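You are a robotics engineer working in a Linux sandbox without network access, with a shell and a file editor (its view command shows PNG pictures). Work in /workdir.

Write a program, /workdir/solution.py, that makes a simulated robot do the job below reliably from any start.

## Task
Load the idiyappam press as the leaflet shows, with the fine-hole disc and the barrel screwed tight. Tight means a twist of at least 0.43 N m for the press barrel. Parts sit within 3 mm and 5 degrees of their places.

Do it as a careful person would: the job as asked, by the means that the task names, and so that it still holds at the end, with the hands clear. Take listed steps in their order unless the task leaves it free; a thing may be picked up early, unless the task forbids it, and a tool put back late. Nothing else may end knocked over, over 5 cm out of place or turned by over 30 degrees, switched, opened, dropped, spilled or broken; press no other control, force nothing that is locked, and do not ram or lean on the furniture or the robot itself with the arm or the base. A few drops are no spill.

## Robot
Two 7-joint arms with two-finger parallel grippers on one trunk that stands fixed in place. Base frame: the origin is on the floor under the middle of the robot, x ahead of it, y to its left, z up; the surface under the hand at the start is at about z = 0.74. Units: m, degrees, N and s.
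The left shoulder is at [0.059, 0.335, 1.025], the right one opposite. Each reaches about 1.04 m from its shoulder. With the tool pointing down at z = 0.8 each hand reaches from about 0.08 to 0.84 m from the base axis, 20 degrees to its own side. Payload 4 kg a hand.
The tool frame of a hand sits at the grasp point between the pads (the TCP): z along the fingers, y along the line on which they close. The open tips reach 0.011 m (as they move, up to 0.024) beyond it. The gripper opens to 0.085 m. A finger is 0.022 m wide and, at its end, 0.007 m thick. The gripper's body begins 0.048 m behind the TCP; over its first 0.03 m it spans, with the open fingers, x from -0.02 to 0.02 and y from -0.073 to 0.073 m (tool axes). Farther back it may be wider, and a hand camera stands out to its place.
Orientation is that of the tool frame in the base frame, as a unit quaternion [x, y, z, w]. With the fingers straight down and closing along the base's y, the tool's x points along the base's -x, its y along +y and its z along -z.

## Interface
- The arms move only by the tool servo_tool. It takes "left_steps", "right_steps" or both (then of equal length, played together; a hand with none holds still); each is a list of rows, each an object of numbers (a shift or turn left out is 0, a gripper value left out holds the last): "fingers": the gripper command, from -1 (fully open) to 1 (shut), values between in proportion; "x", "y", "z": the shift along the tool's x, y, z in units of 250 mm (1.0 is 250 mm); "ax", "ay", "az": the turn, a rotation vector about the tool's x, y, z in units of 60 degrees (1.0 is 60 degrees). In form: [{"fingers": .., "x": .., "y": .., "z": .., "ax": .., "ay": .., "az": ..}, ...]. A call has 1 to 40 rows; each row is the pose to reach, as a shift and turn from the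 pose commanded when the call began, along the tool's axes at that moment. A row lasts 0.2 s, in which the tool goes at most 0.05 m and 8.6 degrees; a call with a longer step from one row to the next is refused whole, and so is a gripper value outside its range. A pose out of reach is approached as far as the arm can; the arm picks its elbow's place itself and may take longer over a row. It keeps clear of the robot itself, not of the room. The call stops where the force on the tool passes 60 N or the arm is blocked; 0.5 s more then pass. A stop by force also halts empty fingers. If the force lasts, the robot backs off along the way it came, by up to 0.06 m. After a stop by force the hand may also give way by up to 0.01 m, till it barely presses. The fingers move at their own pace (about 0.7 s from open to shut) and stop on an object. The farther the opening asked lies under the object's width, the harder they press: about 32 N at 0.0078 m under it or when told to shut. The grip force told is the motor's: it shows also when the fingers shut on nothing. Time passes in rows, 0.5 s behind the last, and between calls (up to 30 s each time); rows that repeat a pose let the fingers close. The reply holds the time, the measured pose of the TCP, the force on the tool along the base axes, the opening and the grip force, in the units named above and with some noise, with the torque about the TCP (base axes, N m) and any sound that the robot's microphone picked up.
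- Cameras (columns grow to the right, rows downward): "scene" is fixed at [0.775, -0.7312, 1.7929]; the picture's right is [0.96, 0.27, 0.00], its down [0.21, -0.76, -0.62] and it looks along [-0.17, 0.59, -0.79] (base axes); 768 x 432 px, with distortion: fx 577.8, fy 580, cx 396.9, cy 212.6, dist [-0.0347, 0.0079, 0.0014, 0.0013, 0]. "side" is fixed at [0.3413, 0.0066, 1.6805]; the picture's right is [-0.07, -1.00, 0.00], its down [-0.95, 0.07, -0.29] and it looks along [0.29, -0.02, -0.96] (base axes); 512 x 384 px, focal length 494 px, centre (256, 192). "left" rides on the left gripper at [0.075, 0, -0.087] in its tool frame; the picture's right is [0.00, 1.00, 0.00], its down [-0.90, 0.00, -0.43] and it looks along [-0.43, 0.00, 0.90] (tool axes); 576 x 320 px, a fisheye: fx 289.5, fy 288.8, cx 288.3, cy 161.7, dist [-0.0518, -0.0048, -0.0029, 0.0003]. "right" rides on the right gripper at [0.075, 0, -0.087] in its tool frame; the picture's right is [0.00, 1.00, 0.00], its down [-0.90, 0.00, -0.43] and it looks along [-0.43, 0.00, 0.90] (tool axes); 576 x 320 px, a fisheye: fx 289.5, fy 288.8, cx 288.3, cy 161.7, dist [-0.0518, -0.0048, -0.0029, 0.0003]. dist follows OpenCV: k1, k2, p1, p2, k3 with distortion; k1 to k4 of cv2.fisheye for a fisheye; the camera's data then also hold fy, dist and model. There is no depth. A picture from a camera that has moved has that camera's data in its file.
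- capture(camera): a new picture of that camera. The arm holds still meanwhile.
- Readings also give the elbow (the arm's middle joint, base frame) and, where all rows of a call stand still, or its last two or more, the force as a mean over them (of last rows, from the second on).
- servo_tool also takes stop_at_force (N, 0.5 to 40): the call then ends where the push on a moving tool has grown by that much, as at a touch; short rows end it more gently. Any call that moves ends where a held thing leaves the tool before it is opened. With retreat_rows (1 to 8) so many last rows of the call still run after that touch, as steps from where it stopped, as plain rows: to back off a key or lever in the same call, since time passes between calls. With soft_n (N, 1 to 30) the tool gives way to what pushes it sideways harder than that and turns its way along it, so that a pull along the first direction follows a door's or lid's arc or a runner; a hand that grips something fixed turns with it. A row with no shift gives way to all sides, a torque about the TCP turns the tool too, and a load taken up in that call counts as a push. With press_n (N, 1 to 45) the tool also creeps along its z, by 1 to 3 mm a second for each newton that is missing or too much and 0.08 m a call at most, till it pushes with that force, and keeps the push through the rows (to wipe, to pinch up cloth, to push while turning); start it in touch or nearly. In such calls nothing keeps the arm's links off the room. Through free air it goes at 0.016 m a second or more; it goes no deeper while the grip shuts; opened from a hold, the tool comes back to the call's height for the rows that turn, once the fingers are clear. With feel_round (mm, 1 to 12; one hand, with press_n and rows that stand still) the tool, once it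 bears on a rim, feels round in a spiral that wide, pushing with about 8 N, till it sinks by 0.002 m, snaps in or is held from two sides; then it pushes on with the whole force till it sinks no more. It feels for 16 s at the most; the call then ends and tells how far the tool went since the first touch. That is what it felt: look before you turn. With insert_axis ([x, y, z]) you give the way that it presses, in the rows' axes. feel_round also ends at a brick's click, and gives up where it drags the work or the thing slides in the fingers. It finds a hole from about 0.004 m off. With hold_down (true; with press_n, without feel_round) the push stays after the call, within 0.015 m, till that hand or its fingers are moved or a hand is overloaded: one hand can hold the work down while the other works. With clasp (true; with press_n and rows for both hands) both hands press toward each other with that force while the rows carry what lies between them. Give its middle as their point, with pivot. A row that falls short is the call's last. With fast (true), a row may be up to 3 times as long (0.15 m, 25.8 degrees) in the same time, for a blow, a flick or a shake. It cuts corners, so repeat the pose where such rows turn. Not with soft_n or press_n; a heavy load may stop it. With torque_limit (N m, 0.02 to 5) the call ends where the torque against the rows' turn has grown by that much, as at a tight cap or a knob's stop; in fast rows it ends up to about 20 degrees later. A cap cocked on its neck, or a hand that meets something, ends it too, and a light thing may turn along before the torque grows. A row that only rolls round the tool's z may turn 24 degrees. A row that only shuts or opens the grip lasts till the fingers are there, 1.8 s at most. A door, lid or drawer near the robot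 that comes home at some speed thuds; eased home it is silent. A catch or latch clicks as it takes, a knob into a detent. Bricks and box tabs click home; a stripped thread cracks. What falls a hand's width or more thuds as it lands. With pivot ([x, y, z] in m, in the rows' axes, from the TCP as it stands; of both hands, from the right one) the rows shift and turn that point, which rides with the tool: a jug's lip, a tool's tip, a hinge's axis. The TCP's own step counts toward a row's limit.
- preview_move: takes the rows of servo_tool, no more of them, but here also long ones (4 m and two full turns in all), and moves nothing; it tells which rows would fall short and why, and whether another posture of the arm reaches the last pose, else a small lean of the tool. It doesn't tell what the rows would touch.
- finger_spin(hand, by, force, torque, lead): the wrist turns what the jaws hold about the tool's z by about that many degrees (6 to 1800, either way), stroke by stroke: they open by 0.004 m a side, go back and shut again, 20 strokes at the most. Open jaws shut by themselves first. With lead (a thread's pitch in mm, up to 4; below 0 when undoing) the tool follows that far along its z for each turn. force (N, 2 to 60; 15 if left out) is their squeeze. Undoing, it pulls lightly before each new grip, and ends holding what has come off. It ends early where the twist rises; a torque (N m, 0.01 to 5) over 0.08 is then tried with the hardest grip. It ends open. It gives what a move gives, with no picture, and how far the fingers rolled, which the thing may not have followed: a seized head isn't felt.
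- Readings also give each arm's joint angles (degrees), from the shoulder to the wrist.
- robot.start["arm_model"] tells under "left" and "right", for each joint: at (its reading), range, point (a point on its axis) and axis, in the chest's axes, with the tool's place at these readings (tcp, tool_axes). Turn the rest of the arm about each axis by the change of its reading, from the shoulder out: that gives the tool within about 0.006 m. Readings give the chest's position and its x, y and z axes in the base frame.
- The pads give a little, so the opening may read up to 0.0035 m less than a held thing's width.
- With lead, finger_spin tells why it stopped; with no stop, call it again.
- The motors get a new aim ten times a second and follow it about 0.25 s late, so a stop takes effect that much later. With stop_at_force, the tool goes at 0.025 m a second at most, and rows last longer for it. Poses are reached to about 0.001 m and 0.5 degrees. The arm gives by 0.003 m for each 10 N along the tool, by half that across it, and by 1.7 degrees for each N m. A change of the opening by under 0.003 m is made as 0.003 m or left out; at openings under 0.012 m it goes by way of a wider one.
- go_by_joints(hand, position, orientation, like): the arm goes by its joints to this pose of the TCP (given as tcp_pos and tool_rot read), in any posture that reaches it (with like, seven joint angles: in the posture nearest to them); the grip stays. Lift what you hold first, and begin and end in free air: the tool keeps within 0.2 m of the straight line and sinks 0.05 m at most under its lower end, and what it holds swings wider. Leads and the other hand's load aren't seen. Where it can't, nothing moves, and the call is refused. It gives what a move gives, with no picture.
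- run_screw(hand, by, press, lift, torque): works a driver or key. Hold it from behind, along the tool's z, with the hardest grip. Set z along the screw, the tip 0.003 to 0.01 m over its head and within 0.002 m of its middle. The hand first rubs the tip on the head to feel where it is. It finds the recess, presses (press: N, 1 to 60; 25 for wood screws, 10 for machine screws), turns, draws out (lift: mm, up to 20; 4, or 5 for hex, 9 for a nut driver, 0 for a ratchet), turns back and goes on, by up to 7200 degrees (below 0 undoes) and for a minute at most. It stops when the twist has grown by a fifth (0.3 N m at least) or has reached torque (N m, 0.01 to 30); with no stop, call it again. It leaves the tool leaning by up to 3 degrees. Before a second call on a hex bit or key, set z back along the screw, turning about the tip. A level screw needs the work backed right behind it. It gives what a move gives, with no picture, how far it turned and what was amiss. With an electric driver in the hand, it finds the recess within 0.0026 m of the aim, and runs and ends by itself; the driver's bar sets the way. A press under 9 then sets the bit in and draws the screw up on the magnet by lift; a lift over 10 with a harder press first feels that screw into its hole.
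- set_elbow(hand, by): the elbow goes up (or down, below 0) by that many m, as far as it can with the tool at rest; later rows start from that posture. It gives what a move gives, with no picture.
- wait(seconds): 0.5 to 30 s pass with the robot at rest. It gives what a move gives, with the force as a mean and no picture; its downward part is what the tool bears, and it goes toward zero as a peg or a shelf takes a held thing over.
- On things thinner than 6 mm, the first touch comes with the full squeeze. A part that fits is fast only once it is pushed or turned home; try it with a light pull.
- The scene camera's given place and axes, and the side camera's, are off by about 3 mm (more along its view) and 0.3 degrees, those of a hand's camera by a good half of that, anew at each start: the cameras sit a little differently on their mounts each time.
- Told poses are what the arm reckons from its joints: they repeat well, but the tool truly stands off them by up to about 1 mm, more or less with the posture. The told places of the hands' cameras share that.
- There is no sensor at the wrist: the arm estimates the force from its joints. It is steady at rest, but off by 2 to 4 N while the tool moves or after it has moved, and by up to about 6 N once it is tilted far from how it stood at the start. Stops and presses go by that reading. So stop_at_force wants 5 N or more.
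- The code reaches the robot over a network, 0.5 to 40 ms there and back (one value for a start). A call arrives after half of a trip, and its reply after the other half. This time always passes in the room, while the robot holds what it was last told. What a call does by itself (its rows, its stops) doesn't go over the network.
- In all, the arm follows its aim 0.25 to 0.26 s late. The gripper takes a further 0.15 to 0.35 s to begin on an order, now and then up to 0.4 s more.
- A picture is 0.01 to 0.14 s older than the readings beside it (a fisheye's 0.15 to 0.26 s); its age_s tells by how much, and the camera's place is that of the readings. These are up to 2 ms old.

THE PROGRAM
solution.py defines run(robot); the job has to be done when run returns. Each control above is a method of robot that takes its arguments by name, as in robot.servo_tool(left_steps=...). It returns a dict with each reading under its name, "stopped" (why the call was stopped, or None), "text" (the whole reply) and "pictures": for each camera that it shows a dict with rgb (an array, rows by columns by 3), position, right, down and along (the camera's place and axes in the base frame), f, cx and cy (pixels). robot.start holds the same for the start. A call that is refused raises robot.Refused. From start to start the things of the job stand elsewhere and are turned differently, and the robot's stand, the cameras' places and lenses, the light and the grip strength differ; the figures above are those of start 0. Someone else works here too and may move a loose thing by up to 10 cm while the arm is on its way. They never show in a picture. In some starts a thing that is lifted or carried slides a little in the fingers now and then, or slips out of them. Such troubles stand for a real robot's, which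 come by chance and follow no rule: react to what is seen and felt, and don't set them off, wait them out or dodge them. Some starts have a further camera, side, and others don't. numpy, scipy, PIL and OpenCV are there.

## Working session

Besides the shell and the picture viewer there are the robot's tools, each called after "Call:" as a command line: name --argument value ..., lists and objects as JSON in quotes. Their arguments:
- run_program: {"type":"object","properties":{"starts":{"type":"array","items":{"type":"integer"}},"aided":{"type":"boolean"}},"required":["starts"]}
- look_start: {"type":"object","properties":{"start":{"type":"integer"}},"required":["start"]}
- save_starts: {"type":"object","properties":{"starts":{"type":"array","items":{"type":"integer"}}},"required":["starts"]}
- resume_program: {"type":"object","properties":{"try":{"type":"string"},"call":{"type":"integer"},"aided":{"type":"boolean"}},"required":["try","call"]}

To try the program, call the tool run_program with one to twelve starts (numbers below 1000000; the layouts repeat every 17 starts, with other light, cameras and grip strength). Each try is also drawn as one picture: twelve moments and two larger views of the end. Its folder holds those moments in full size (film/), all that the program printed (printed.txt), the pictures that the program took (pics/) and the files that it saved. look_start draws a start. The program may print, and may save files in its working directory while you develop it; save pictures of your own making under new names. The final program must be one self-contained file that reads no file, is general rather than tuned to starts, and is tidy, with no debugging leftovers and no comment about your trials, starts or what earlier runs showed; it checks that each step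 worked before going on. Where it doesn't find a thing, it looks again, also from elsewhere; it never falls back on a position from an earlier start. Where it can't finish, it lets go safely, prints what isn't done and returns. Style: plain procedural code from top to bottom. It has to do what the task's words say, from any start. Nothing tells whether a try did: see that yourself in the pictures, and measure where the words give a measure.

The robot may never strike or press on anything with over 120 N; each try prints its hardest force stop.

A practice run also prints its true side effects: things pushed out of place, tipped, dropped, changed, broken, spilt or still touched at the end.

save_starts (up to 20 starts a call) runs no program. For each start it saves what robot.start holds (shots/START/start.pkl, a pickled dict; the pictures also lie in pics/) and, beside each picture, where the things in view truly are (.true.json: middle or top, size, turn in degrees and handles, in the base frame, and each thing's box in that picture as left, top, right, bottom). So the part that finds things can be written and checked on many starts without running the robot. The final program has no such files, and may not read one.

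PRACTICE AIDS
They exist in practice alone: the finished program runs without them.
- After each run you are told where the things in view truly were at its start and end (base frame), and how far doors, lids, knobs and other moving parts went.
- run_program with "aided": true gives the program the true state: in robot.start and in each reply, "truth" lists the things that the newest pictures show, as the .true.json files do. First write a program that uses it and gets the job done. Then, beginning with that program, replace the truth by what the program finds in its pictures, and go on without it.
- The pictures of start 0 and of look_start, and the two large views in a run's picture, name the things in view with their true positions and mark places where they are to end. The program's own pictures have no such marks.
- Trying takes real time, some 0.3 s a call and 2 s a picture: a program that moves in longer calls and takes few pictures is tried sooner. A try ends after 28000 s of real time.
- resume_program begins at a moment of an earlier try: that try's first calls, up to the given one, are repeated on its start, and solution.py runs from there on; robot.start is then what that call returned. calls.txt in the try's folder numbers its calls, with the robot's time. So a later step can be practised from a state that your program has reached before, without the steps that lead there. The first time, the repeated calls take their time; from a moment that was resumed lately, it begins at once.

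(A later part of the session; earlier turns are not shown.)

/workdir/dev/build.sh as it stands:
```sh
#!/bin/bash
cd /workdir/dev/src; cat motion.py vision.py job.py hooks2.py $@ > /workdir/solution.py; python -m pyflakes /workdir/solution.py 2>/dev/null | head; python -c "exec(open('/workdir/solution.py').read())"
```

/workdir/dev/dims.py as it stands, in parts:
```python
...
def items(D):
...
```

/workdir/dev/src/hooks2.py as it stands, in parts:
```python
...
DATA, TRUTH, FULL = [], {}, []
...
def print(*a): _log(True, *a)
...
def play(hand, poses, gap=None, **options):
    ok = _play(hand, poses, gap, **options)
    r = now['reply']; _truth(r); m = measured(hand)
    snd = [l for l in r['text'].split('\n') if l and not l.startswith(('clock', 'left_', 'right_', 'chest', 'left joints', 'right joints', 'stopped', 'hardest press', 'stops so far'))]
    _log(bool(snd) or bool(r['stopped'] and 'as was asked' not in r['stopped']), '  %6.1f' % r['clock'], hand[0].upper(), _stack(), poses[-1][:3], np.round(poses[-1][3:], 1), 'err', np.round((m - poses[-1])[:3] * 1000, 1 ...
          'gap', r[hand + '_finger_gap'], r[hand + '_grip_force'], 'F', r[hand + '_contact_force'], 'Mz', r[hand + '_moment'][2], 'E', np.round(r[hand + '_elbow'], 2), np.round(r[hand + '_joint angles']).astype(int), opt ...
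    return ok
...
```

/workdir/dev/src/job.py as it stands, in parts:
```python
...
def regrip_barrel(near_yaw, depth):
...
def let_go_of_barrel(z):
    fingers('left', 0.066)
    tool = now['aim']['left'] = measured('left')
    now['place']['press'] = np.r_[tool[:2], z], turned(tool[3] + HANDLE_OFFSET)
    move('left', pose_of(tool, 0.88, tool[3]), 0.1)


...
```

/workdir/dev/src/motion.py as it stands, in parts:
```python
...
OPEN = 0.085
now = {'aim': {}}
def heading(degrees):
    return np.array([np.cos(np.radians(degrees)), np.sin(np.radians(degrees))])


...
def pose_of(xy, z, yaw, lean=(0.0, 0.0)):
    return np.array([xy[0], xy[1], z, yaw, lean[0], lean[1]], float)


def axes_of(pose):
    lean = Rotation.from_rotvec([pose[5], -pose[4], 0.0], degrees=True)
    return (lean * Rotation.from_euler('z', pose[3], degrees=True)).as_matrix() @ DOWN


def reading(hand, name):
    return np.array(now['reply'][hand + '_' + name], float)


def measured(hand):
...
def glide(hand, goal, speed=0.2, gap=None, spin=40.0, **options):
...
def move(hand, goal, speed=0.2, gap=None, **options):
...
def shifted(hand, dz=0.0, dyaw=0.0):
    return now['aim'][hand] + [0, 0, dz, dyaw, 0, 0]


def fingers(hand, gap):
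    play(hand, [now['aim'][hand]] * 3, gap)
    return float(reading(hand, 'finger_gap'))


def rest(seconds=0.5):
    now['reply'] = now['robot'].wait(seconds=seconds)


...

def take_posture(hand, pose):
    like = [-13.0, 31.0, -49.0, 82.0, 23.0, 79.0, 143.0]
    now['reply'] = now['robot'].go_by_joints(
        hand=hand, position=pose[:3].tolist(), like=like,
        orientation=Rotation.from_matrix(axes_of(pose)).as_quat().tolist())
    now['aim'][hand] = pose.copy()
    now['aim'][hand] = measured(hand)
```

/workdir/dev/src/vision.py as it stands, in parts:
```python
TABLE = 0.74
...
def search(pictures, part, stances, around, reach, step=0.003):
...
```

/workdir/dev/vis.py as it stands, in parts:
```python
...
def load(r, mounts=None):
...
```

```bash
cd /workdir; for s in 1 2 3 4 5 6 8 9 13 14 16; do echo == $s; grep -E " R (travel<)?tighten<tighten" runs/035_start$s/full.txt | head -5 | sed -E 's/ ?(travel<)?tighten<tighten<screw_barrel//; s/err.* E / E /' | cut -c1-130; done; python - <<'E'
import re,glob
for f in sorted(glob.glob('/workdir/runs/035_*/full.txt')):
    ys=[(float(m.group(2)),l[:60]) for l in open(f) if ' L ' in l[:14] for m in [re.search(r' E \[ *(\S+) +(\S+) +(\S+) *\]',l)] if m]
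    print(f[-20:],max(ys))
E
```

```text
== 1
   350.3 R [ 0.42 -0.32  0.98] [-100.    0.    0.]  E [ 0.14 -0.28  1.44] [ 33  13  38 108  -9  63  89]   
   351.9 R [ 0.44 -0.2   0.93] [-100.    0.    0.]  E [ 0.18 -0.23  1.42] [ 42  22  31 106 -13  56  75]   
   355.2 R [ 0.4499 -0.0989  0.8   ] [-100.    11.3   64. ]  E [ 0.35 -0.62  1.12] [-44  78 -52 123 -72  14 174]   
   357.1 R [ 0.4568 -0.0595  0.763 ] [-100.    11.3   64. ]  E [ 0.36 -0.62  1.01] [-43  93 -62 120 -59  -2 166]   
   359.6 R [ 0.4646 -0.0152  0.762 ] [-100.    11.3   64. ]  E [ 0.38 -0.6   0.96] [-38  99 -68 118 -55 -11 163] {'stop_at_force':
== 2
   353.6 R [ 0.42 -0.32  0.98] [-100.    0.    0.]  E [ 0.14 -0.27  1.43] [ 41  14  49 108 -12  63  92]   
   355.1 R [ 0.44 -0.2   0.93] [-100.    0.    0.]  E [ 0.18 -0.2   1.41] [ 50  24  43 106 -18  58  80]   
   359.4 R [ 0.4388 -0.0906  0.8   ] [-100.    11.3   64. ]  E [ 0.41 -0.12  1.13] [  32   76   54  128 -106  117  175]   
   360.3 R [ 0.4388 -0.0906  0.8   ] [-100.    11.3   64. ]  E [ 0.41 -0.12  1.13] [  32   75   54  128 -106  117  175]   
   361.5 R [ 0.4457 -0.0512  0.763 ] [-100.    11.3   64. ]  E [ 0.41 -0.12  1.13] [  32   75   50  127 -108  114  176]   ['right 
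== 3
   360.0 R [ 0.42 -0.32  0.98] [-100.    0.    0.]  E [ 0.14 -0.28  1.43] [ 37  13  43 108 -10  63  90]   
   361.5 R [ 0.44 -0.2   0.93] [-100.    0.    0.]  E [ 0.18 -0.22  1.41] [ 47  22  38 106 -16  57  78]   
   364.9 R [ 0.4512 -0.103   0.8   ] [-100.    11.3   64. ]  E [ 0.35 -0.62  1.13] [-44  76 -50 123 -73  16 174]   
   366.8 R [ 0.4581 -0.0636  0.763 ] [-100.    11.3   64. ]  E [ 0.36 -0.63  1.01] [-44  93 -62 120 -69  -3 176]   
   369.4 R [ 0.4659 -0.0193  0.762 ] [-100.    11.3   64. ]  E [ 0.38 -0.6   0.97] [-39  99 -68 118 -56 -11 164] {'stop_at_force':
== 4
   369.0 R [ 0.42 -0.32  0.98] [-100.    0.    0.]  E [ 0.14 -0.28  1.43] [ 35  13  41 108  -9  63  89]   
   370.5 R [ 0.44 -0.2   0.93] [-100.    0.    0.]  E [ 0.18 -0.22  1.41] [ 45  22  36 106 -15  57  77]   
   374.1 R [ 0.4357 -0.0991  0.8   ] [-100.    11.3   64. ]  E [ 0.34 -0.64  1.1 ] [-47  81 -57 126 -74   7 176]   
   376.0 R [ 0.4426 -0.0597  0.763 ] [-100.    11.3   64. ]  E [ 0.35 -0.63  0.99] [-45  96 -64 123 -58  -7 167]   
   376.9 R [ 0.4426 -0.0597  0.763 ] [-100.    11.3   64. ]  E [ 0.35 -0.63  0.99] [-45  96 -64 122 -58  -7 167]   
== 5
   362.7 R [ 0.42 -0.32  0.98] [-100.    0.    0.]  E [ 0.14 -0.27  1.43] [ 40  14  48 108 -11  63  92]   
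   364.2 R [ 0.44 -0.2   0.93] [-100.    0.    0.]  E [ 0.18 -0.21  1.41] [ 50  23  42 106 -18  57  80]   
   368.3 R [ 0.4439 -0.0923  0.8   ] [-100.    11.3   64. ]  E [ 0.41 -0.13  1.14] [  31   74   53  127 -106  116  175]   
   369.2 R [ 0.4439 -0.0923  0.8   ] [-100.    11.3   64. ]  E [ 0.41 -0.13  1.14] [  30   74   52  127 -106  115  175]   
   371.2 R [ 0.4508 -0.0529  0.763 ] [-100.    11.3   64. ]  E [ 0.41 -0.13  1.13] [  31   74   41  124 -113  106  175]   
== 6
   399.2 R [ 0.42 -0.32  0.98] [-100.    0.    0.]  E [ 0.15 -0.24  1.43] [ 48  16  59 108 -15  64  96]   
   400.7 R [ 0.44 -0.2   0.93] [-100.    0.    0.]  E [ 0.17 -0.18  1.4 ] [ 56  26  52 106 -23  60  86]   
   404.2 R [ 0.4515 -0.0921  0.8   ] [-100.    11.3   64. ]  E [ 0.42 -0.15  1.16] [  28   71   48  126 -105  110  175]   
   406.1 R [ 0.4584 -0.0527  0.763 ] [-100.    11.3   64. ]  E [ 0.41 -0.13  1.14] [  30   74   40  122 -112  104  174]   
   407.1 R [ 0.4584 -0.0527  0.763 ] [-100.    11.3   64. ]  E [ 0.41 -0.14  1.14] [  30   73   40  122 -112  104  174]   
== 8
   297.3 R [ 0.42 -0.32  0.98] [-100.    0.    0.]  E [ 0.14 -0.27  1.43] [ 38  13  44 108 -10  63  91]   
   298.8 R [ 0.44 -0.2   0.93] [-100.    0.    0.]  E [ 0.18 -0.22  1.41] [ 46  22  37 106 -16  57  78]   
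   303.1 R [ 0.4354 -0.0858  0.8   ] [-100.    11.3   64. ]  E [ 0.41 -0.12  1.13] [  33   75   54  128 -107  118  175]   
   305.1 R [ 0.4423 -0.0464  0.763 ] [-100.    11.3   64. ]  E [ 0.41 -0.12  1.13] [  32   75   41  125 -114  106  175]   
   305.8 R [ 0.4501 -0.0021  0.762 ] [-100.    11.3   64. ]  E [ 0.41 -0.12  1.13] [  32   75   41  125 -114  106  175] {'stop_at_
== 9
   354.2 R [ 0.42 -0.32  0.98] [-100.    0.    0.]  E [ 0.14 -0.29  1.44] [ 30  12  35 108  -8  62  87]   
   355.7 R [ 0.44 -0.2   0.93] [-100.    0.    0.]  E [ 0.18 -0.23  1.42] [ 41  21  29 106 -12  56  74]   
   359.2 R [ 0.4361 -0.0928  0.8   ] [-100.    11.3   64. ]  E [ 0.33 -0.65  1.07] [-48  85 -61 126 -71   2 175]   
   361.2 R [ 0.443  -0.0534  0.763 ] [-100.    11.3   64. ]  E [ 0.35 -0.63  0.97] [-45  98 -66 123 -54 -10 163]   
   363.8 R [ 0.4508 -0.0091  0.762 ] [-100.    11.3   64. ]  E [ 0.38 -0.59  0.95] [-38 101 -70 121 -45 -15 154] {'stop_at_force':
== 13
   327.7 R [ 0.42 -0.32  0.98] [-100.    0.    0.]  E [ 0.14 -0.26  1.43] [ 43  14  51 108 -12  63  92]   
   329.2 R [ 0.44 -0.2   0.93] [-100.    0.    0.]  E [ 0.17 -0.2   1.41] [ 52  24  45 106 -19  58  81]   
   333.6 R [ 0.4321 -0.0889  0.8   ] [-100.    11.3   64. ]  E [ 0.33 -0.65  1.06] [-48  86 -62 126 -22  -1 127]   
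   335.5 R [ 0.439  -0.0495  0.763 ] [-100.    11.3   64. ]  E [ 0.36 -0.62  1.  ] [-42  94 -62 123 -19  -7 127]   
   338.0 R [ 0.4468 -0.0052  0.762 ] [-100.    11.3   64. ]  E [ 0.4  -0.58  0.98] [-36  96 -64 121 -19 -12 125] {'stop_at_force':
== 14
   362.5 R [ 0.42 -0.32  0.98] [-100.    0.    0.]  E [ 0.14 -0.27  1.43] [ 39  14  46 108 -11  63  91]   
   364.0 R [ 0.44 -0.2   0.93] [-100.    0.    0.]  E [ 0.18 -0.21  1.41] [ 48  23  40 106 -18  57  80]   
   365.0 R [ 0.44 -0.2   0.93] [-100.    0.    0.]  E [ 0.18 -0.21  1.41] [ 48  23  41 106 -18  57  79]   
   369.1 R [ 0.4376 -0.0952  0.8   ] [-100.    11.3   64. ]  E [ 0.33 -0.65  1.06] [-49  86 -61 125 -22   1 127]   
   371.1 R [ 0.4445 -0.0558  0.763 ] [-100.    11.3   64. ]  E [ 0.36 -0.62  1.01] [-43  93 -61 122 -19  -5 127]   
== 16
   363.1 R [ 0.42 -0.32  0.98] [-100.    0.    0.]  E [ 0.14 -0.27  1.43] [ 40  14  47 108 -11  63  92]   
   364.6 R [ 0.44 -0.2   0.93] [-100.    0.    0.]  E [ 0.18 -0.21  1.41] [ 49  23  41 106 -18  57  80]   
   368.8 R [ 0.4339 -0.0923  0.8   ] [-100.    11.3   64. ]  E [ 0.33 -0.65  1.06] [-49  86 -61 126 -26   1 130]   
   370.8 R [ 0.4408 -0.0529  0.763 ] [-100.    11.3   64. ]  E [ 0.36 -0.62  1.  ] [-43  94 -62 123 -23  -6 131]   
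   373.3 R [ 0.4486 -0.0086  0.762 ] [-100.    11.3   64. ]  E [ 0.39 -0.59  0.98] [-37  97 -65 121 -27 -11 134] {'stop_at_force':
/035_start1/full.txt (0.4, '    94.0 L travel<pick<load_disc [0.5338 0.2432 0.885 ] [50.')
035_start12/full.txt (0.36, '     7.0 L survey [0.63 0.22 1.04] [0. 0. 0.] err [-0.4  0.2')
035_start13/full.txt (0.37, '   509.1 L travel<park<tighten<tighten [0.42 0.32 0.98] [30.')
035_start14/full.txt (0.46, '    99.7 L travel<pick<load_disc [0.6272 0.3591 0.885 ] [50.')
035_start16/full.txt (0.37, '     6.3 L survey [0.63 0.22 1.04] [0. 0. 0.] err [0.7 0.5 0')
/035_start2/full.txt (0.4, '   403.4 L travel<park<tighten<tighten [0.42 0.32 0.98] [30.')
/035_start3/full.txt (0.37, '    20.7 L survey [0.63 0.22 1.04] [0. 0. 0.] err [0.3 0.7 0')
/035_start4/full.txt (0.37, '     6.8 L survey [0.63 0.22 1.04] [0. 0. 0.] err [ 0.2  1. ')
/035_start5/full.txt (0.37, '     8.0 L survey [0.63 0.22 1.04] [0. 0. 0.] err [-0.8  0.5')
/035_start6/full.txt (0.37, '     6.4 L survey [0.63 0.22 1.04] [0. 0. 0.] err [-0.5  1. ')
/035_start8/full.txt (0.45, '   429.2 L travel<park<tighten<tighten [0.42 0.32 0.98] [30.')
/035_start9/full.txt (0.37, '     7.3 L survey [0.63 0.22 1.04] [0. 0. 0.] err [-0.8  0.5')
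```

```bash
cd /workdir; grep -n "PIC.*regrip_barrel<tighten\|^SEEN.*press" runs/035_start13/full.txt | cut -c1-150; grep "run_down" runs/035_start13/full.txt | grep press_n | sed -E 's/E \[.*//' | cut -c1-190; python - <<'E'
import pickle,numpy as np
s=pickle.load(open('/workdir/shots/0/start.pkl','rb'))
np.set_printoptions(suppress=True,precision=4)
for k,v in s['arm_model']['right'].items(): print(k,np.array(v).tolist())
E
```

```text
248:SEEN 64 press 0.015 [ 0.4493 -0.0007  0.7995] err [-1.7  0.3 -0.5] foot err [-1.7  0.3] yaw err 0.1 tilt 0.0/0 m 0.97 regrip_barrel<run_down<screw
259:SEEN 65 press 0.015 [ 0.4497 -0.0013  0.7994] err [-1.3 -0.3  0.4] foot err [-1.3 -0.3] yaw err -0.2 tilt 0.0/0 m 0.86 regrip_barrel<run_down<scre
270:SEEN 66 press 0.015 [ 0.4483 -0.0007  0.7984] err [-1.7  0.3  0.4] foot err [-1.7  0.3] yaw err -0.3 tilt 0.0/0 m 0.86 regrip_barrel<run_down<scre
281:SEEN 67 press 0.015 [ 0.4482 -0.0007  0.7978] err [-1.8  0.3  0.8] foot err [-1.8  0.3] yaw err -0.3 tilt 0.0/0 m 0.85 regrip_barrel<run_down<scre
292:SEEN 68 press 0.015 [ 0.4474 -0.0006  0.7965] err [-1.6  0.4  0.5] foot err [-1.6  0.4] yaw err 0.6 tilt 0.0/0 m 0.87 regrip_barrel<run_down<screw
303:SEEN 69 press 0.015 [ 0.448  -0.001   0.7955] err [-2.   1.   0.5] foot err [-2.  1.] yaw err 0.1 tilt 0.0/0 m 0.84 regrip_barrel<run_down<screw_b
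313:PIC 70 call 246 regrip_barrel<tighten<tighten<screw_barrel
314:SEEN 70 press 0.015 [ 0.4476 -0.0009  0.7954] err [-1.4  1.1  1.4] foot err [-1.4  1.1] yaw err -0.5 tilt 0.0/0 m 0.86 regrip_barrel<tighten<tight
359:SEEN 71 press 0.015 [ 0.446  -0.0012  0.7935] err [-1.  -0.2 -0.5] foot err [-1.  -0.2] yaw err -0.0 tilt 0.0/0 m 0.96 regrip_barrel<run_down<scre
370:SEEN 72 press 0.015 [ 0.4454 -0.0054  0.7938] err [-1.6 -0.4 -0.2] foot err [-1.6 -0.4] yaw err -0.4 tilt 0.0/0 m 0.86 regrip_barrel<run_down<scre
381:SEEN 73 press 0.015 [ 0.4448 -0.0085  0.794 ] err [-2.2  0.5  0. ] foot err [-2.2  0.5] yaw err 0.3 tilt 0.0/0 m 0.87 regrip_barrel<run_down<screw
391:PIC 74 call 322 regrip_barrel<tighten<tighten<screw_barrel
392:SEEN 74 press 0.015 [ 0.4445 -0.012   0.7941] err [-1.5  0.   0.1] foot err [-1.5  0. ] yaw err 0.2 tilt 0.0/0 m 0.87 regrip_barrel<tighten<tighte
473:SEEN 86 press 0.012 [ 0.4436 -0.0116  0.7935] err [-0.4  0.4 -0.5] foot err [-0.4  0.4] yaw err -0.2 tilt 0.0/0 m 0.96 bring_over<insert<load_doug
525:SEEN 100 press 0.012 [ 0.4435 -0.0115  0.7935] err [-0.5  0.5 -0.5] foot err [-0.5  0.5] yaw err -0.1 tilt 0.0/0 m 0.96 bring_over<insert<load_plu
   205.8 L run_down<screw_barrel [ 0.4493 -0.0007  0.821 ] [90.  0.  0.] err [ 1.7 -0.5 -4.6] [ 0.2  0.  -0.2] gap 0.0491 23.8 F [-0.9, 4.8, 21.5] Mz 0.13 
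   226.4 L run_down<screw_barrel [ 0.4497 -0.0013  0.8209] [90.  0.  0.] err [ 0.   0.1 -5.5] [ 0.1  0.  -0.2] gap 0.0491 24.3 F [-2.9, 2.3, 20.7] Mz -0.01 
   247.3 L run_down<screw_barrel [ 0.4483 -0.0007  0.8199] [90.  0.  0.] err [ 1.  -0.6 -5.1] [ 0.   0.  -0.5] gap 0.0491 23.8 F [-6.1, 4.8, 20.2] Mz 0.05 
   267.6 L run_down<screw_barrel [ 0.4482 -0.0007  0.8193] [90.  0.  0.] err [ 0.5 -0.6 -5.8] [ 0.5  0.  -0.3] gap 0.0491 23.8 F [-3.0, 5.9, 21.2] Mz 0.13 
   288.6 L run_down<screw_barrel [ 0.4474 -0.0006  0.818 ] [90.  0.  0.] err [ 1.7 -1.2 -5.5] [ 0.4  0.  -0.2] gap 0.0491 23.3 F [-2.2, 5.6, 22.0] Mz 0.1 
   309.5 L run_down<screw_barrel [ 0.448 -0.001  0.817] [90.  0.  0.] err [ 0.8 -1.8 -4.6] [-0.3 -0.  -0.5] gap 0.0491 24.0 F [-0.3, 0.9, 18.3] Mz -0.07 
   401.9 L run_down<screw_barrel [ 0.446  -0.0012  0.815 ] [90.  0.  0.] err [ 1.  -3.9 -4.2] [ 0.2 -0.1 -0.4] gap 0.0491 24.2 F [-2.4, -3.1, 20.2] Mz 0.0 
   422.8 L run_down<screw_barrel [ 0.4454 -0.0054  0.8153] [90.  0.  0.] err [ 1.2 -3.6 -4.3] [ 0.2 -0.1 -0.4] gap 0.0491 24.2 F [-0.9, -1.0, 21.7] Mz -0.13 
   443.2 L run_down<screw_barrel [ 0.4448 -0.0085  0.8155] [90.  0.  0.] err [ 1.2 -4.  -4.4] [ 0.1  0.  -0.3] gap 0.0491 23.8 F [-4.2, -0.2, 20.8] Mz 0.09 
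at [-32.08, 31.81, -72.59, 81.04, 30.23, 88.6, 141.52]
range [[-175.0, 175.0], [-126.0, 126.0], [-175.0, 175.0], [2.0, 145.0], [-175.0, 175.0], [-117.0, 117.0], [-175.0, 175.0]]
point [[0.06, -0.33, -0.1284], [0.0571, -0.3346, 0.0], [0.1477, -0.3988, 0.1788], [0.2383, -0.4534, 0.3608], [0.3981, -0.3194, 0.3591], [0.4809, -0.2535, 0.3566], [0.481, -0.2533, 0.1892]]
axis [[0.0, 0.0, 1.0], [0.5311, 0.8473, 0.0], [-0.4466, 0.2799, -0.8498], [-0.5282, 0.6842, 0.5029], [-0.783, -0.6216, 0.0234], [-0.6218, 0.7832, -0.0004], [-0.0011, -0.0003, 1.0]]
slides [False, False, False, False, False, False, False]
tcp [0.4812, -0.2532, 0.0471]
tool_axes [[-1.0, 0.0006, -0.0011], [0.0006, 1.0, 0.0003], [0.0011, 0.0003, -1.0]]
```

```bash
cd /workdir/dev/src; cat >> hooks2.py <<'E'
def resume(robot, run, pic):
    now.update(pickle.loads(pickle.load(open('/workdir/runs/%s/data.pkl' % run, 'rb'))[pic]['state']))
    now.update(robot=robot, reply=robot.start, pictures=[])
def truth_now(*parts):
    now['robot'].capture(camera='scene')
    return [(p, TRUTH[p]['centre'], TRUTH[p]['yaw'], TRUTH[p]['tilt']) for p in parts if p in TRUTH]
E
cat > exp.py <<'E'
def experiment(robot):
    resume(robot, '035_start13', 74)
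    for offset, press in ((50, 45), (50, 30), (32, 45)):
        global HANDLE_OFFSET
        HANDLE_OFFSET = offset
        regrip_barrel(200, 0.026)
        print(offset, press, truth_now('ring', 'barrel'), reading('left', 'moment'))
        play('left', [shifted('left')] * 8, press_n=press, hold_down=True)
        out = []
        for k in range(14):
            play('left', [shifted('left', dyaw=-2.0)] * 3, press_n=press, hold_down=True)
            out.append('%.2f/%.1f/%.0f/%.1f' % (reading('left', 'moment')[2], (measured('left') - now['aim']['left'])[3], reading('left', 'contact_force')[2], 1000 * reading('left', 'finger_gap')))
        print(' '.join(out), measured('left')[2])
        print(truth_now('ring', 'barrel'))
        let_go_of_barrel(TABLE + 0.0535)
E
cd ..; ./build.sh exp.py
```

```text
(no output)
```

Call:
resume_program --try "035_start13" --call 322 --aided true

```text
start 13: the program ran to its end; ended at 539 s after 74 calls; force stops 1, the hardest at 60 N; side effects: none; picture: runs/036_start13/film.png
truly, at the start (base frame, m): press ring middle [0.633, -0.03, 0.751], turned -75.0 degrees; fine-hole disc middle [0.604, 0.21, 0.757], turned -94.0 degrees; dough roll middle [0.607, -0.187, 0.77], turned -99.0 degrees; press plunger middle [0.699, -0.242, 0.795], turned -99.0 degrees; press barrel middle [0.709, 0.202, 0.791], turned -94.0 degrees; green tray middle [0.655, -0.235, 0.745], turned -99.0 degrees; star disc middle [0.61, 0.28, 0.757], turned -94.0 degrees; slot disc middle [0.599, 0.14, 0.757], turned -94.0 degrees; blue tray middle [0.659, 0.206, 0.748], turned -94.0 degrees
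truly, at the end (base frame, m): press ring middle [0.457, -0.018, 0.751], turned 90.0 degrees; fine-hole disc middle [0.458, -0.018, 0.745], turned 90.0 degrees; dough roll middle [0.607, -0.187, 0.77], turned -99.0 degrees; press plunger middle [0.699, -0.242, 0.795], turned -99.0 degrees; press barrel middle [0.457, -0.018, 0.794], turned 54.0 degrees; slot disc middle [0.599, 0.14, 0.757], turned -94.0 degrees; green tray middle [0.655, -0.235, 0.745], turned -99.0 degrees; blue tray middle [0.659, 0.206, 0.748], turned -94.0 degrees; star disc middle [0.61, 0.28, 0.757], turned -94.0 degrees; leaflet middle [0.904, -0.008, 0.873], turned -92.0 degrees
50 45 [('ring', [0.446, -0.012, 0.751], 158.0, 0), ('barrel', [0.446, -0.012, 0.794], 124.0, 0)] [ 0.04 -0.02  0.03]
0.35/0.3/44/50.3 0.45/0.2/44/50.3 0.55/0.4/45/50.3 0.47/0.7/44/50.7 0.40/0.5/43/50.7 0.52/0.7/45/51.1 0.54/0.7/45/51.5 0.55/0.6/45/51.5 0.56/0.6/45/51.9 0.51/0.8/44/51.9 0.36/0.5/45/51.9 0.40/0.8/45/51.9 0.29/0.4/45/52.3 0.25/0.4/46/52.3 0.8084
[('ring', [0.45, -0.014, 0.751], 139.0, 0), ('barrel', [0.45, -0.014, 0.794], 104.0, 0)]
50 30 [('ring', [0.45, -0.015, 0.751], 139.0, 0), ('barrel', [0.45, -0.015, 0.794], 104.0, 0)] [-0.23 -0.05  0.02]
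0.19/0.3/30/49.5 0.21/0.3/28/49.5 0.19/0.3/30/49.5 0.30/0.1/28/49.5 0.28/0.7/30/49.5 0.20/0.3/31/49.5 0.22/0.3/28/49.5 0.10/0.4/29/49.5 0.23/0.7/30/49.5 0.23/0.6/29/49.5 0.11/0.2/30/49.5 0.23/0.6/30/49.5 0.17/0.6/31/49.9 0.20/0.6/31/49.9 0.811
[('ring', [0.453, -0.016, 0.751], 113.0, 0), ('barrel', [0.453, -0.016, 0.794], 77.0, 0)]
32 45 [('ring', [0.452, -0.015, 0.751], 113.0, 0), ('barrel', [0.452, -0.015, 0.794], 77.0, 0)] [-0.35  0.14  0.13]
0.25/0.5/44/49.5 0.35/0.8/44/49.9 0.32/0.7/45/49.9 0.36/1.0/45/49.9 0.43/0.8/44/50.3 0.37/1.0/44/50.3 0.40/1.1/45/50.7 0.46/1.1/45/50.7 0.41/1.1/46/50.7 0.38/1.0/46/50.7 0.37/0.7/43/51.1 0.32/1.1/44/51.1 0.37/1.2/44/51.1 0.21/0.8/44/51.1 0.8093
[('ring', [0.458, -0.019, 0.751], 91.0, 0), ('barrel', [0.458, -0.019, 0.794], 54.0, 0)]
   537.4 L fingers<let_go_of_barrel<experiment [ 0.4506 -0.0154  0.815 ] [197.   0.   0.] err [  7.5  -3.1 -12.4] [ 0.7  0.5 -0.9] gap 0.0651 1.8 F [-0.4, 0.3, 1.6] Mz -0.07 E [ 0.16 -0.02  1.23] [ 75  60  66  90 -59  69 -15]  STOP stopped in row 1 (left hand): the force on the tool passed its limit at 60 N (the readings are from after the  
END 539 s, 74 calls, 3 pictures
```

```bash
cd /workdir/dev; cat > kin.py <<'E'
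import pickle, numpy as np
exec(open('/workdir/dev/src/motion.py').read())
from scipy.optimize import least_squares
np.set_printoptions(suppress=True, precision=3, linewidth=200)
S=pickle.load(open('/workdir/shots/0/start.pkl','rb'))
def fk(hand,q):
    m=S['arm_model'][hand]; R=np.eye(3); t=np.zeros(3); pts=[]
    for i in range(7):
        p=np.array(m['point'][i]); pts.append(R@p+t+[0,0,1.025])
        r=Rotation.from_rotvec(np.array(m['axis'][i])*(q[i]-m['at'][i]),degrees=True).as_matrix()
        t=t+R@(p-r@p); R=R@r
    return R@m['tcp']+t+[0,0,1.025], R@np.array(m['tool_axes']).T, np.array(pts)
def solutions(hand,pose,n=150,seed=0):
    m=S['arm_model'][hand]; lo,hi=np.array(m['range']).T; rng=np.random.default_rng(seed); out=[]
    def res(q):
        p,R,_=fk(hand,q); return np.r_[(p-pose[:3])*100, Rotation.from_matrix(R@axes_of(pose).T).as_rotvec()*20]
    for _ in range(n):
        s=least_squares(res,rng.uniform(lo,hi),bounds=(lo,hi),max_nfev=60)
        if s.cost<1e-3: out.append((s.x,fk(hand,s.x)[2][3]))
    return out
if __name__=='__main__':
    way=heading(80)
    for pose in (pose_of((0.45,-0.01),0.762,-100,65*way), pose_of((0.43,-0.15),0.9,-100,45*way)):
        print(pose)
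        for q,e in sorted(solutions('right',pose,120),key=lambda s:(s[0][5]>0,s[1][1])):
            if q[1]>0 and e[2]>0.95: print(q.round(),e)
E
python kin.py
```

```text
[   0.45    -0.01     0.762 -100.      11.287   64.013]
[-35.  93. -61. 121.   3.  -9. 102.] [ 0.399 -0.579  1.008]
[-34.  90. -58. 121.  24. -10.  79.] [ 0.406 -0.57   1.028]
[-33.  89. -56. 121.  36. -12.  66.] [ 0.41  -0.564  1.041]
[-30.  85. -52. 121.  52. -16.  48.] [ 0.418 -0.547  1.067]
[-29.  84. -51. 121.  55. -17.  44.] [ 0.42  -0.542  1.074]
[-21.  75. -37. 121.  68. -32.  25.] [ 0.437 -0.48   1.138]
[-19.  74. -35. 121.  69. -34.  23.] [ 0.439 -0.468  1.147]
[-18.  73. -33. 121.  70. -36.  21.] [ 0.44  -0.459  1.152]
[ -8.  68. -20. 121.  71. -49.  14.] [ 0.444 -0.39   1.186]
[  8.  65.   1. 122.  70. -68.   7.] [ 0.438 -0.284  1.205]
[ 13.  65.   8. 122.  69. -74.   4.] [ 0.432 -0.247  1.203]
[ 30.  69.  30. 123.  65. -94.  -4.] [ 0.406 -0.14   1.171]
[  44.   80.   51.  123.   56. -114.  -17.] [ 0.363 -0.046  1.092]
[  44.   81.   51.  123.   56. -115.  -17.] [ 0.362 -0.044  1.089]
[  45.   81.   52.  123.   55. -115.  -18.] [ 0.361 -0.042  1.086]
[-37.  97. -65. 121. 154.  11. -48.] [ 0.39  -0.587  0.983]
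[-36.  95. -63. 121. 167.  10. -62.] [ 0.395 -0.583  0.996]
[-36.  94. -63. 121. 170.  10. -65.] [ 0.396 -0.582  0.998]
[ -33.   90.  -58.  121. -153.   11. -104.] [ 0.407 -0.568  1.031]
[  10.   65.    4.  122. -110.   71. -174.] [ 0.435 -0.268  1.205]
[  31.   70.   31.  123. -116.   95.  175.] [ 0.403 -0.132  1.167]
[  31.   70.   31.  123. -116.   95.  175.] [ 0.403 -0.131  1.166]
[  31.   70.   32.  123. -116.   95.  175.] [ 0.403 -0.13   1.166]
[  31.   70.   32.  123. -116.   96.  175.] [ 0.402 -0.13   1.166]
[  31.   70.   32.  123. -116.   96.  175.] [ 0.402 -0.129  1.165]
[  31.   70.   32.  123. -116.   96.  175.] [ 0.402 -0.129  1.165]
[  36.   73.   39.  123. -118.  103.  171.] [ 0.389 -0.096  1.142]
[   0.43    -0.15     0.9   -100.       7.814   44.316]
[ -53.   76.  -95.  125. -114.  -42. -167.] [ 0.293 -0.663  1.135]
[ -51.   87. -105.  125. -105.  -56. -175.] [ 0.316 -0.663  1.053]
[ -54.   73.  -93.  125. -116.  -39. -165.] [ 0.288 -0.661  1.151]
[ -54.   69.  -89.  125. -121.  -34. -160.] [ 0.281 -0.653  1.179]
[ -54.   65.  -85.  125. -129.  -29. -153.] [ 0.273 -0.641  1.211]
[ -54.   63.  -83.  125. -132.  -28. -150.] [ 0.271 -0.637  1.221]
[ -54.   63.  -83.  125. -132.  -27. -149.] [ 0.27  -0.636  1.223]
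[ -51.   51.  -70.  125. -171.  -20. -111.] [ 0.255 -0.585  1.297]
[ -51.   50.  -69.  125. -174.  -19. -108.] [ 0.254 -0.582  1.301]
[-49.  47. -64. 125. 171. -20. -94.] [ 0.251 -0.563  1.319]
[-43.  39. -52. 125. 143. -25. -66.] [ 0.246 -0.512  1.356]
[-42.  38. -51. 125. 141. -25. -64.] [ 0.246 -0.508  1.358]
[-39.  36. -46. 125. 134. -28. -58.] [ 0.245 -0.489  1.368]
[-37.  35. -43. 125. 132. -29. -55.] [ 0.245 -0.48   1.372]
[-36.  34. -40. 125. 129. -31. -53.] [ 0.245 -0.471  1.376]
[-35.  34. -40. 125. 129. -31. -53.] [ 0.245 -0.469  1.377]
[-33.  33. -36. 125. 126. -33. -50.] [ 0.245 -0.457  1.381]
[-29.  31. -31. 125. 123. -35. -47.] [ 0.245 -0.441  1.386]
[-24.  30. -24. 125. 119. -39. -44.] [ 0.246 -0.42   1.392]
[-21.  29. -20. 125. 118. -41. -42.] [ 0.246 -0.409  1.394]
[ -4.  27.   3. 126. 111. -51. -36.] [ 0.251 -0.348  1.399]
[ 18.  29.  32. 127. 106. -64. -31.] [ 0.262 -0.273  1.39 ]
[ 37.  40.  63. 127. 101. -85. -26.] [ 0.287 -0.17   1.341]
[  45.   59.   86.  128.   97. -110.  -23.] [ 0.325 -0.083  1.239]
[-53.  59. -79. 124.  39.  24.  40.] [ 0.265 -0.623  1.246]
[-51.  50. -69. 125.   6.  19.  72.] [ 0.254 -0.582  1.301]
[-48.  45. -62. 125. -17.  20.  94.] [ 0.25  -0.552  1.328]
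[-46.  43. -59. 125. -24.  21. 101.] [ 0.248 -0.54   1.337]
[-46.  42. -58. 125. -25.  22. 102.] [ 0.248 -0.538  1.339]
[-45.  41. -55. 125. -31.  23. 108.] [ 0.247 -0.526  1.347]
[-38.  35. -44. 125. -48.  29. 124.] [ 0.245 -0.483  1.371]
[-38.  35. -43. 125. -48.  29. 124.] [ 0.245 -0.482  1.371]
[-21.  29. -19. 126. -63.  41. 138.] [ 0.246 -0.408  1.394]
[-15.  28. -12. 126. -65.  44. 141.] [ 0.248 -0.387  1.397]
[ -7.  27.  -0. 126. -68.  49. 144.] [ 0.25  -0.358  1.399]
[  7.  28.  17. 127. -72.  57. 147.] [ 0.256 -0.312  1.397]
[ 36.  40.  62. 127. -79.  84. 154.] [ 0.285 -0.176  1.346]
```

```bash
cd /workdir/dev/src; python - <<'E'
s=open('motion.py').read()
s=s.replace('''def take_posture(hand, pose):
    like = [-13.0, 31.0, -49.0, 82.0, 23.0, 79.0, 143.0]
    now['reply'] = now['robot'].go_by_joints(
        hand=hand, position=pose[:3].tolist(), like=like,''','''def take_posture(hand, pose, like=(-13, 31, -49, 82, 23, 79, 143)):
    now['reply'] = now['robot'].go_by_joints(
        hand=hand, position=pose[:3].tolist(), like=list(like),''')
open('motion.py','w').write(s)
E
cat > exp.py <<'E'
def experiment(robot):
    global HANDLE_OFFSET
    resume(robot, '035_start13', 74)
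    way = heading(80)
    def show(tag): print(tag, now['reply']['clock'], reading('right', 'joint angles'), reading('right', 'elbow'), reading('right', 'tcp_pos'))
    HANDLE_OFFSET = 48
    regrip_barrel(200, 0.019)
    glide('left', shifted('left', dyaw=255 - now['aim']['left'][3]))
    ring = measured('left')[:2]
    show('start')
    high = pose_of(ring - 0.2 * way, 0.95, -100, 65 * way)
    try:
        take_posture('right', high, (0, 35, 0, 125, 90, -60, -15))
    except robot.Refused as e:
        print('refused', e)
        take_posture('right', pose_of(ring - 0.2 * way, 0.95, -100, 45 * way), (-48, 45, -62, 125, -17, 20, 94)); show('half')
        take_posture('right', high, (-43, 39, -52, 125, 143, -25, -66))
    show('high')
    move('right', pose_of(ring - 0.09 * way, 0.80, -100, 65 * way), gap=OPEN); show('a')
    move('right', pose_of(ring - 0.05 * way, 0.763, -100, 65 * way), 0.05); show('b')
    move('right', pose_of(ring - 0.005 * way, 0.762, -100, 65 * way), stop_at_force=10); show('c')
    for order, lorder in ((0.0545, 0.0455), (0.0, 0.0)):
        fingers('right', order); fingers('left', lorder); rest(1.0)
        print('grips', reading('right', 'grip_force'), reading('left', 'grip_force'), truth_now('ring', 'barrel'), reading('left', 'moment')[2], reading('right', 'moment')[2])
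        out = []
        for k in range(9):
            play('left', [shifted('left', dyaw=-2.0)] * 3)
            out.append('%.2f/%.2f/%.1f/%.1f/%.1f' % (reading('left', 'moment')[2], reading('right', 'moment')[2], (measured('left') - now['aim']['left'])[3], 1000 * reading('left', 'finger_gap'), 1000 * reading('right', 'finger_gap')))
            if reading('left', 'moment')[2] > 1.0: break
        print(' '.join(out))
        print(truth_now('ring', 'barrel'))
        glide('left', shifted('left', dyaw=2))
    let_go_of_barrel(TABLE + 0.0535)
    fingers('right', OPEN)
    move('right', pose_of(ring - 0.05 * way, 0.763, -100, 65 * way), 0.05); show('b')
    move('right', pose_of(ring - 0.09 * way, 0.80, -100, 65 * way)); show('a')
    move('right', high); show('high')
    take_posture('right', pose_of((0.42, -0.32), 0.98, -30)); show('parked')
E
cd ..; ./build.sh exp.py
```

```text
(no output)
```

Call:
resume_program --try "035_start13" --call 322 --aided true

```text
start 13: the program ran to its end; ended at 527 s after 47 calls; force stops 0; side effects: none; picture: runs/037_start13/film.png
truly, at the start (base frame, m): press ring middle [0.633, -0.03, 0.751], turned -75.0 degrees; fine-hole disc middle [0.604, 0.21, 0.757], turned -94.0 degrees; dough roll middle [0.607, -0.187, 0.77], turned -99.0 degrees; press plunger middle [0.699, -0.242, 0.795], turned -99.0 degrees; press barrel middle [0.709, 0.202, 0.791], turned -94.0 degrees; green tray middle [0.655, -0.235, 0.745], turned -99.0 degrees; star disc middle [0.61, 0.28, 0.757], turned -94.0 degrees; slot disc middle [0.599, 0.14, 0.757], turned -94.0 degrees; blue tray middle [0.659, 0.206, 0.748], turned -94.0 degrees
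truly, at the end (base frame, m): press ring middle [0.444, -0.014, 0.751], turned 136.0 degrees; fine-hole disc middle [0.444, -0.013, 0.745], turned 136.0 degrees; dough roll middle [0.607, -0.187, 0.77], turned -99.0 degrees; press plunger middle [0.699, -0.242, 0.795], turned -99.0 degrees; press barrel middle [0.444, -0.014, 0.794], turned 99.0 degrees; slot disc middle [0.599, 0.14, 0.757], turned -94.0 degrees; blue tray middle [0.659, 0.206, 0.748], turned -94.0 degrees; green tray middle [0.655, -0.235, 0.745], turned -99.0 degrees; star disc middle [0.61, 0.28, 0.757], turned -94.0 degrees
start 460.1 [-14.6  12.5 -19.5 106.3   5.   61.9 142.9] [ 0.1441 -0.3579  1.4359] [ 0.4206 -0.3202  0.9797]
high 470.8 [-22.6  33.3   6.4 126.7 113.9 -75.5 -18.5] [ 0.2721 -0.424   1.376 ] [ 0.4098 -0.2091  0.9499]
a 472.6 [-10.3  59.1  -2.3 127.8  85.8 -63.6   7.3] [ 0.4141 -0.4     1.241 ] [ 0.4278 -0.1002  0.8003]
b 474.6 [ -5.1  65.4  -4.5 124.7  77.8 -62.9  11.3] [ 0.4401 -0.369   1.2009] [ 0.4355 -0.0606  0.7629]
c 477.1 [  0.5  65.4  -7.2 123.   71.2 -61.3  10.5] [ 0.442  -0.332   1.2009] [ 0.443  -0.0163  0.7627]
grips 9.2 14.1 [('ring', [0.444, -0.012, 0.751], 156.0, 0), ('barrel', [0.444, -0.012, 0.794], 123.0, 0)] 0.18 -0.21
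0.13/-0.22/0.2/49.5/58.1 0.09/-0.15/0.0/49.5/58.1 0.08/-0.13/-0.3/49.1/58.1 0.20/-0.26/-0.3/49.1/58.1 0.46/-0.39/0.5/49.1/58.1 0.44/-0.39/0.6/49.1/58.5 0.27/-0.39/-0.1/49.1/58.5 0.26/-0.31/0.3/49.1/58.9 0.24/-0.16/0.2/49.1/58.9
[('ring', [0.444, -0.012, 0.751], 148.0, 0), ('barrel', [0.444, -0.012, 0.794], 114.0, 0)]
grips 23.3 23.2 [('ring', [0.444, -0.012, 0.751], 149.0, 0), ('barrel', [0.444, -0.012, 0.794], 114.0, 0)] -0.15 0.11
0.20/-0.36/0.5/49.1/58.9 0.40/-0.43/0.8/49.1/58.9 0.59/-0.64/0.7/49.1/58.9 0.27/-0.40/0.3/49.1/58.9 0.53/-0.55/0.7/49.1/58.9 0.22/-0.35/0.1/49.1/58.5 0.25/-0.39/0.3/49.1/58.1 0.35/-0.45/0.3/49.1/57.7 0.55/-0.58/0.8/49.1/57.7
[('ring', [0.444, -0.013, 0.751], 135.0, 0), ('barrel', [0.444, -0.013, 0.794], 98.0, 0)]
b 514.1 [ -5.   65.2  -4.6 125.1  77.2 -62.8  12. ] [ 0.44   -0.369   1.2021] [ 0.4351 -0.0607  0.7632]
a 515.2 [ -9.8  58.9  -1.6 128.1  85.3 -64.1   7.7] [ 0.414  -0.3961  1.2431] [ 0.4282 -0.1008  0.8002]
high 516.9 [-22.8  33.3   6.4 127.1 113.6 -75.3 -18.4] [ 0.2709 -0.425   1.3761] [ 0.4091 -0.2089  0.9499]
parked 526.5 [-35.7  16.9 -46.7 105.5  13.6  63.5 133.9] [ 0.1509 -0.4051  1.4289] [ 0.4199 -0.3206  0.9798]
END 526 s, 47 calls, 1 pictures
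```

```bash
cd /workdir; python - <<'E'
import re,glob
for f in sorted(glob.glob('/workdir/runs/035_*/full.txt')):
    out=[]
    for l in open(f):
        if 'press_n' in l:
            v=[float(x) for x in re.findall(r'-?\d+\.?\d*',l.split(' E ')[0].split('[',1)[1])]
            out.append('%.1f(%.0f,%.0f,%.1f)'%(v[2]*1000+v[8]-800,v[0]*1000-450,v[1]*1000,v[-2]-20))
        if l.startswith('TWIST'): out.append(l.strip())
    print(f[-16:-9],' '.join(out))
E
grep -E "regrip_barrel<run_down" runs/035_start8/full.txt | grep stop_at | cut -c1-130 | head -12
```

```text
_start1 16.4(3,-3,0.5) 15.6(5,-3,0.2) 14.1(6,-3,-0.2) 14.5(7,-3,-0.3) 13.0(10,-3,-0.5) 11.2(10,-4,-2.0) 10.8(11,-4,-0.8) 10.9(14,-6,0.9) TWIST 0.76
start12 
start13 16.4(-1,-1,1.5) 15.4(-0,-1,0.7) 14.8(-2,-1,0.2) 13.5(-2,-1,1.2) 12.5(-3,-1,2.0) 12.4(-2,-1,-1.7) TWIST 0.09 10.8(-4,-1,0.2) 11.0(-5,-5,1.7) 11.1(-5,-8,0.8) TWIST 0.61
start14 15.9(-0,-3,-0.1) 15.3(-0,-2,-2.9) 14.4(-0,-2,0.0) 13.6(-0,-2,0.8) 11.9(-0,-1,0.9) 11.0(0,-2,1.4) 10.5(-0,-2,-0.5) 10.3(1,-4,-1.9) TWIST 0.72
start16 17.0(0,0,-1.0) 17.0(-0,1,-1.4) 18.1(-1,3,-1.7) 17.6(-1,3,-1.0) 18.5(-2,3,0.2) 18.2(-2,4,1.4) 12.2(-2,4,-0.8) 11.0(-1,3,-1.1) 11.0(-1,0,0.8) TWIST 0.62
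_start2 16.3(-2,2,-0.2) 15.8(-1,2,-1.3) 14.1(-2,2,0.3) 13.3(-1,3,-1.6) 12.2(-1,3,-1.1) 11.7(-1,3,-1.6) 10.6(-0,3,0.2) 10.7(2,-0,2.6) TWIST 0.71
_start3 17.0(2,-1,-0.5) 15.2(4,-1,1.0) 15.8(4,-2,0.3) 13.4(8,-2,-1.2) 13.5(8,-3,-0.3) 11.4(11,-4,0.3) 10.8(12,-4,1.6) 10.9(14,-9,-0.5) TWIST 0.64
_start4 18.5(-0,-0,-0.3) 19.8(-0,-0,0.0) 18.7(-1,0,-0.9) 18.4(-2,1,0.0) 18.1(-1,0,-1.1) 18.3(-2,1,-1.1) 12.1(-2,3,-0.5) 10.5(-0,0,-3.5) 10.7(2,-5,1.1) TWIST 0.81
_start5 17.4(-1,-1,-0.9) 16.3(-0,-0,-1.2) 14.6(1,0,-1.6) 13.6(2,1,-1.4) 13.2(3,0,1.0) 12.2(4,1,-1.0) 10.8(5,2,1.3) 10.8(7,-1,-2.1) TWIST 0.56 10.7(10,-3,-1.1) 10.6(12,-6,2.1) 10.4(14,-10,-0.2) TWIST 0.55 10.7(18,-11,1.9) 10.9(20,-14,-0.7) 10.7(22,-17,-0.9) TWIST 0.57
_start6 18.7(0,2,-0.9) 18.5(1,3,-0.6) 19.7(2,4,-1.7) 18.9(4,4,-0.9) 19.2(4,5,0.9) 18.7(5,6,1.5) 12.7(6,6,1.3) 11.0(8,6,-0.7) 10.5(10,3,-1.0) 10.6(14,-2,-0.6) TWIST 0.7
_start8 16.4(-0,1,0.9) 16.2(-0,2,-0.1) 15.1(-0,2,-0.5) 12.9(0,2,-0.7) 11.8(0,2,0.5) 11.6(1,2,1.8) TWIST 0.0 10.2(1,2,-0.9) 10.4(2,-0,-0.7) 10.3(3,-3,-1.1) TWIST 0.0 10.3(4,-7,-0.9) 10.3(6,-10,1.4) 10.2(9,-14,-1.9) TWIST 0.73
_start9 16.2(-0,-2,1.4) 15.4(-0,-1,0.2) 14.6(0,-1,-0.9) 13.5(0,-1,0.8) 12.8(0,-1,0.8) 11.2(0,-2,-1.2) 10.8(1,-1,1.2) 10.8(1,-3,2.0) TWIST 0.56 11.0(2,-7,1.4) 10.7(2,-8,1.5) 10.8(3,-10,-3.8) TWIST 0.57 10.8(4,-14,2.5) 10.7(5,-15,0.5) 10.9(6,-18,0.1) TWIST 0.4
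   169.1 L regrip_barrel<run_down<screw_barrel [0.4496 0.0007 0.821 ] [240.4   0.    0. ] err [ 0.2  0.2 -0.1] [-0.   0.2  0.3] ga
   188.7 L regrip_barrel<run_down<screw_barrel [0.4498 0.0016 0.8209] [272.1   0.    0. ] err [ 0.1  0.6 -0.2] [0.1 0.2 0.4] gap 0
   209.1 L regrip_barrel<run_down<screw_barrel [0.4499 0.0023 0.8207] [272.4   0.    0. ] err [ 0.1  0.1 -0.1] [ 0.1 -0.1 -0.1] ga
   229.6 L regrip_barrel<run_down<screw_barrel [0.4501 0.0016 0.8196] [272.5   0.    0. ] err [-0.1 -0.2 -0.6] [-0.2  0.1  0.1] ga
   251.3 L regrip_barrel<run_down<screw_barrel [0.4505 0.0023 0.8174] [272.5   0.    0. ] err [ 0.2 -0.7  0.5] [-0.  -0.2  0.2] ga
   272.1 L regrip_barrel<run_down<screw_barrel [0.4509 0.0025 0.8163] [272.4   0.    0. ] err [-0.3  0.4 -0.2] [ 0.  -0.1  0.2] ga
   337.9 L regrip_barrel<run_down<screw_barrel [0.451 0.002 0.815] [265.2   0.    0. ] err [-0.2  0.3  0.2] [ 0.   0.2 -0. ] gap 0
   358.4 L regrip_barrel<run_down<screw_barrel [ 0.4521 -0.0002  0.815 ] [272.6   0.    0. ] err [ 0.1 -0.1 -0.3] [-0.2 -0.   0.2]
   379.2 L regrip_barrel<run_down<screw_barrel [ 0.4532 -0.003   0.815 ] [272.9   0.    0. ] err [-0.1  0.7 -0.3] [-0.2 -0.   0.3]
   447.9 L regrip_barrel<run_down<screw_barrel [ 0.4544 -0.0068  0.815 ] [266.3   0.    0. ] err [ 0.2  0.9 -0.5] [-0.1  0.2  0.2]
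   468.4 L regrip_barrel<run_down<screw_barrel [ 0.4563 -0.0103  0.815 ] [272.8   0.    0. ] err [ 0.3  0.  -0.5] [-0.1  0.2  0. ]
   489.1 L regrip_barrel<run_down<screw_barrel [ 0.4587 -0.0136  0.815 ] [272.5   0.    0. ] err [ 0.4 -0.1 -0.4] [-0.4  0.3  0.2]
```

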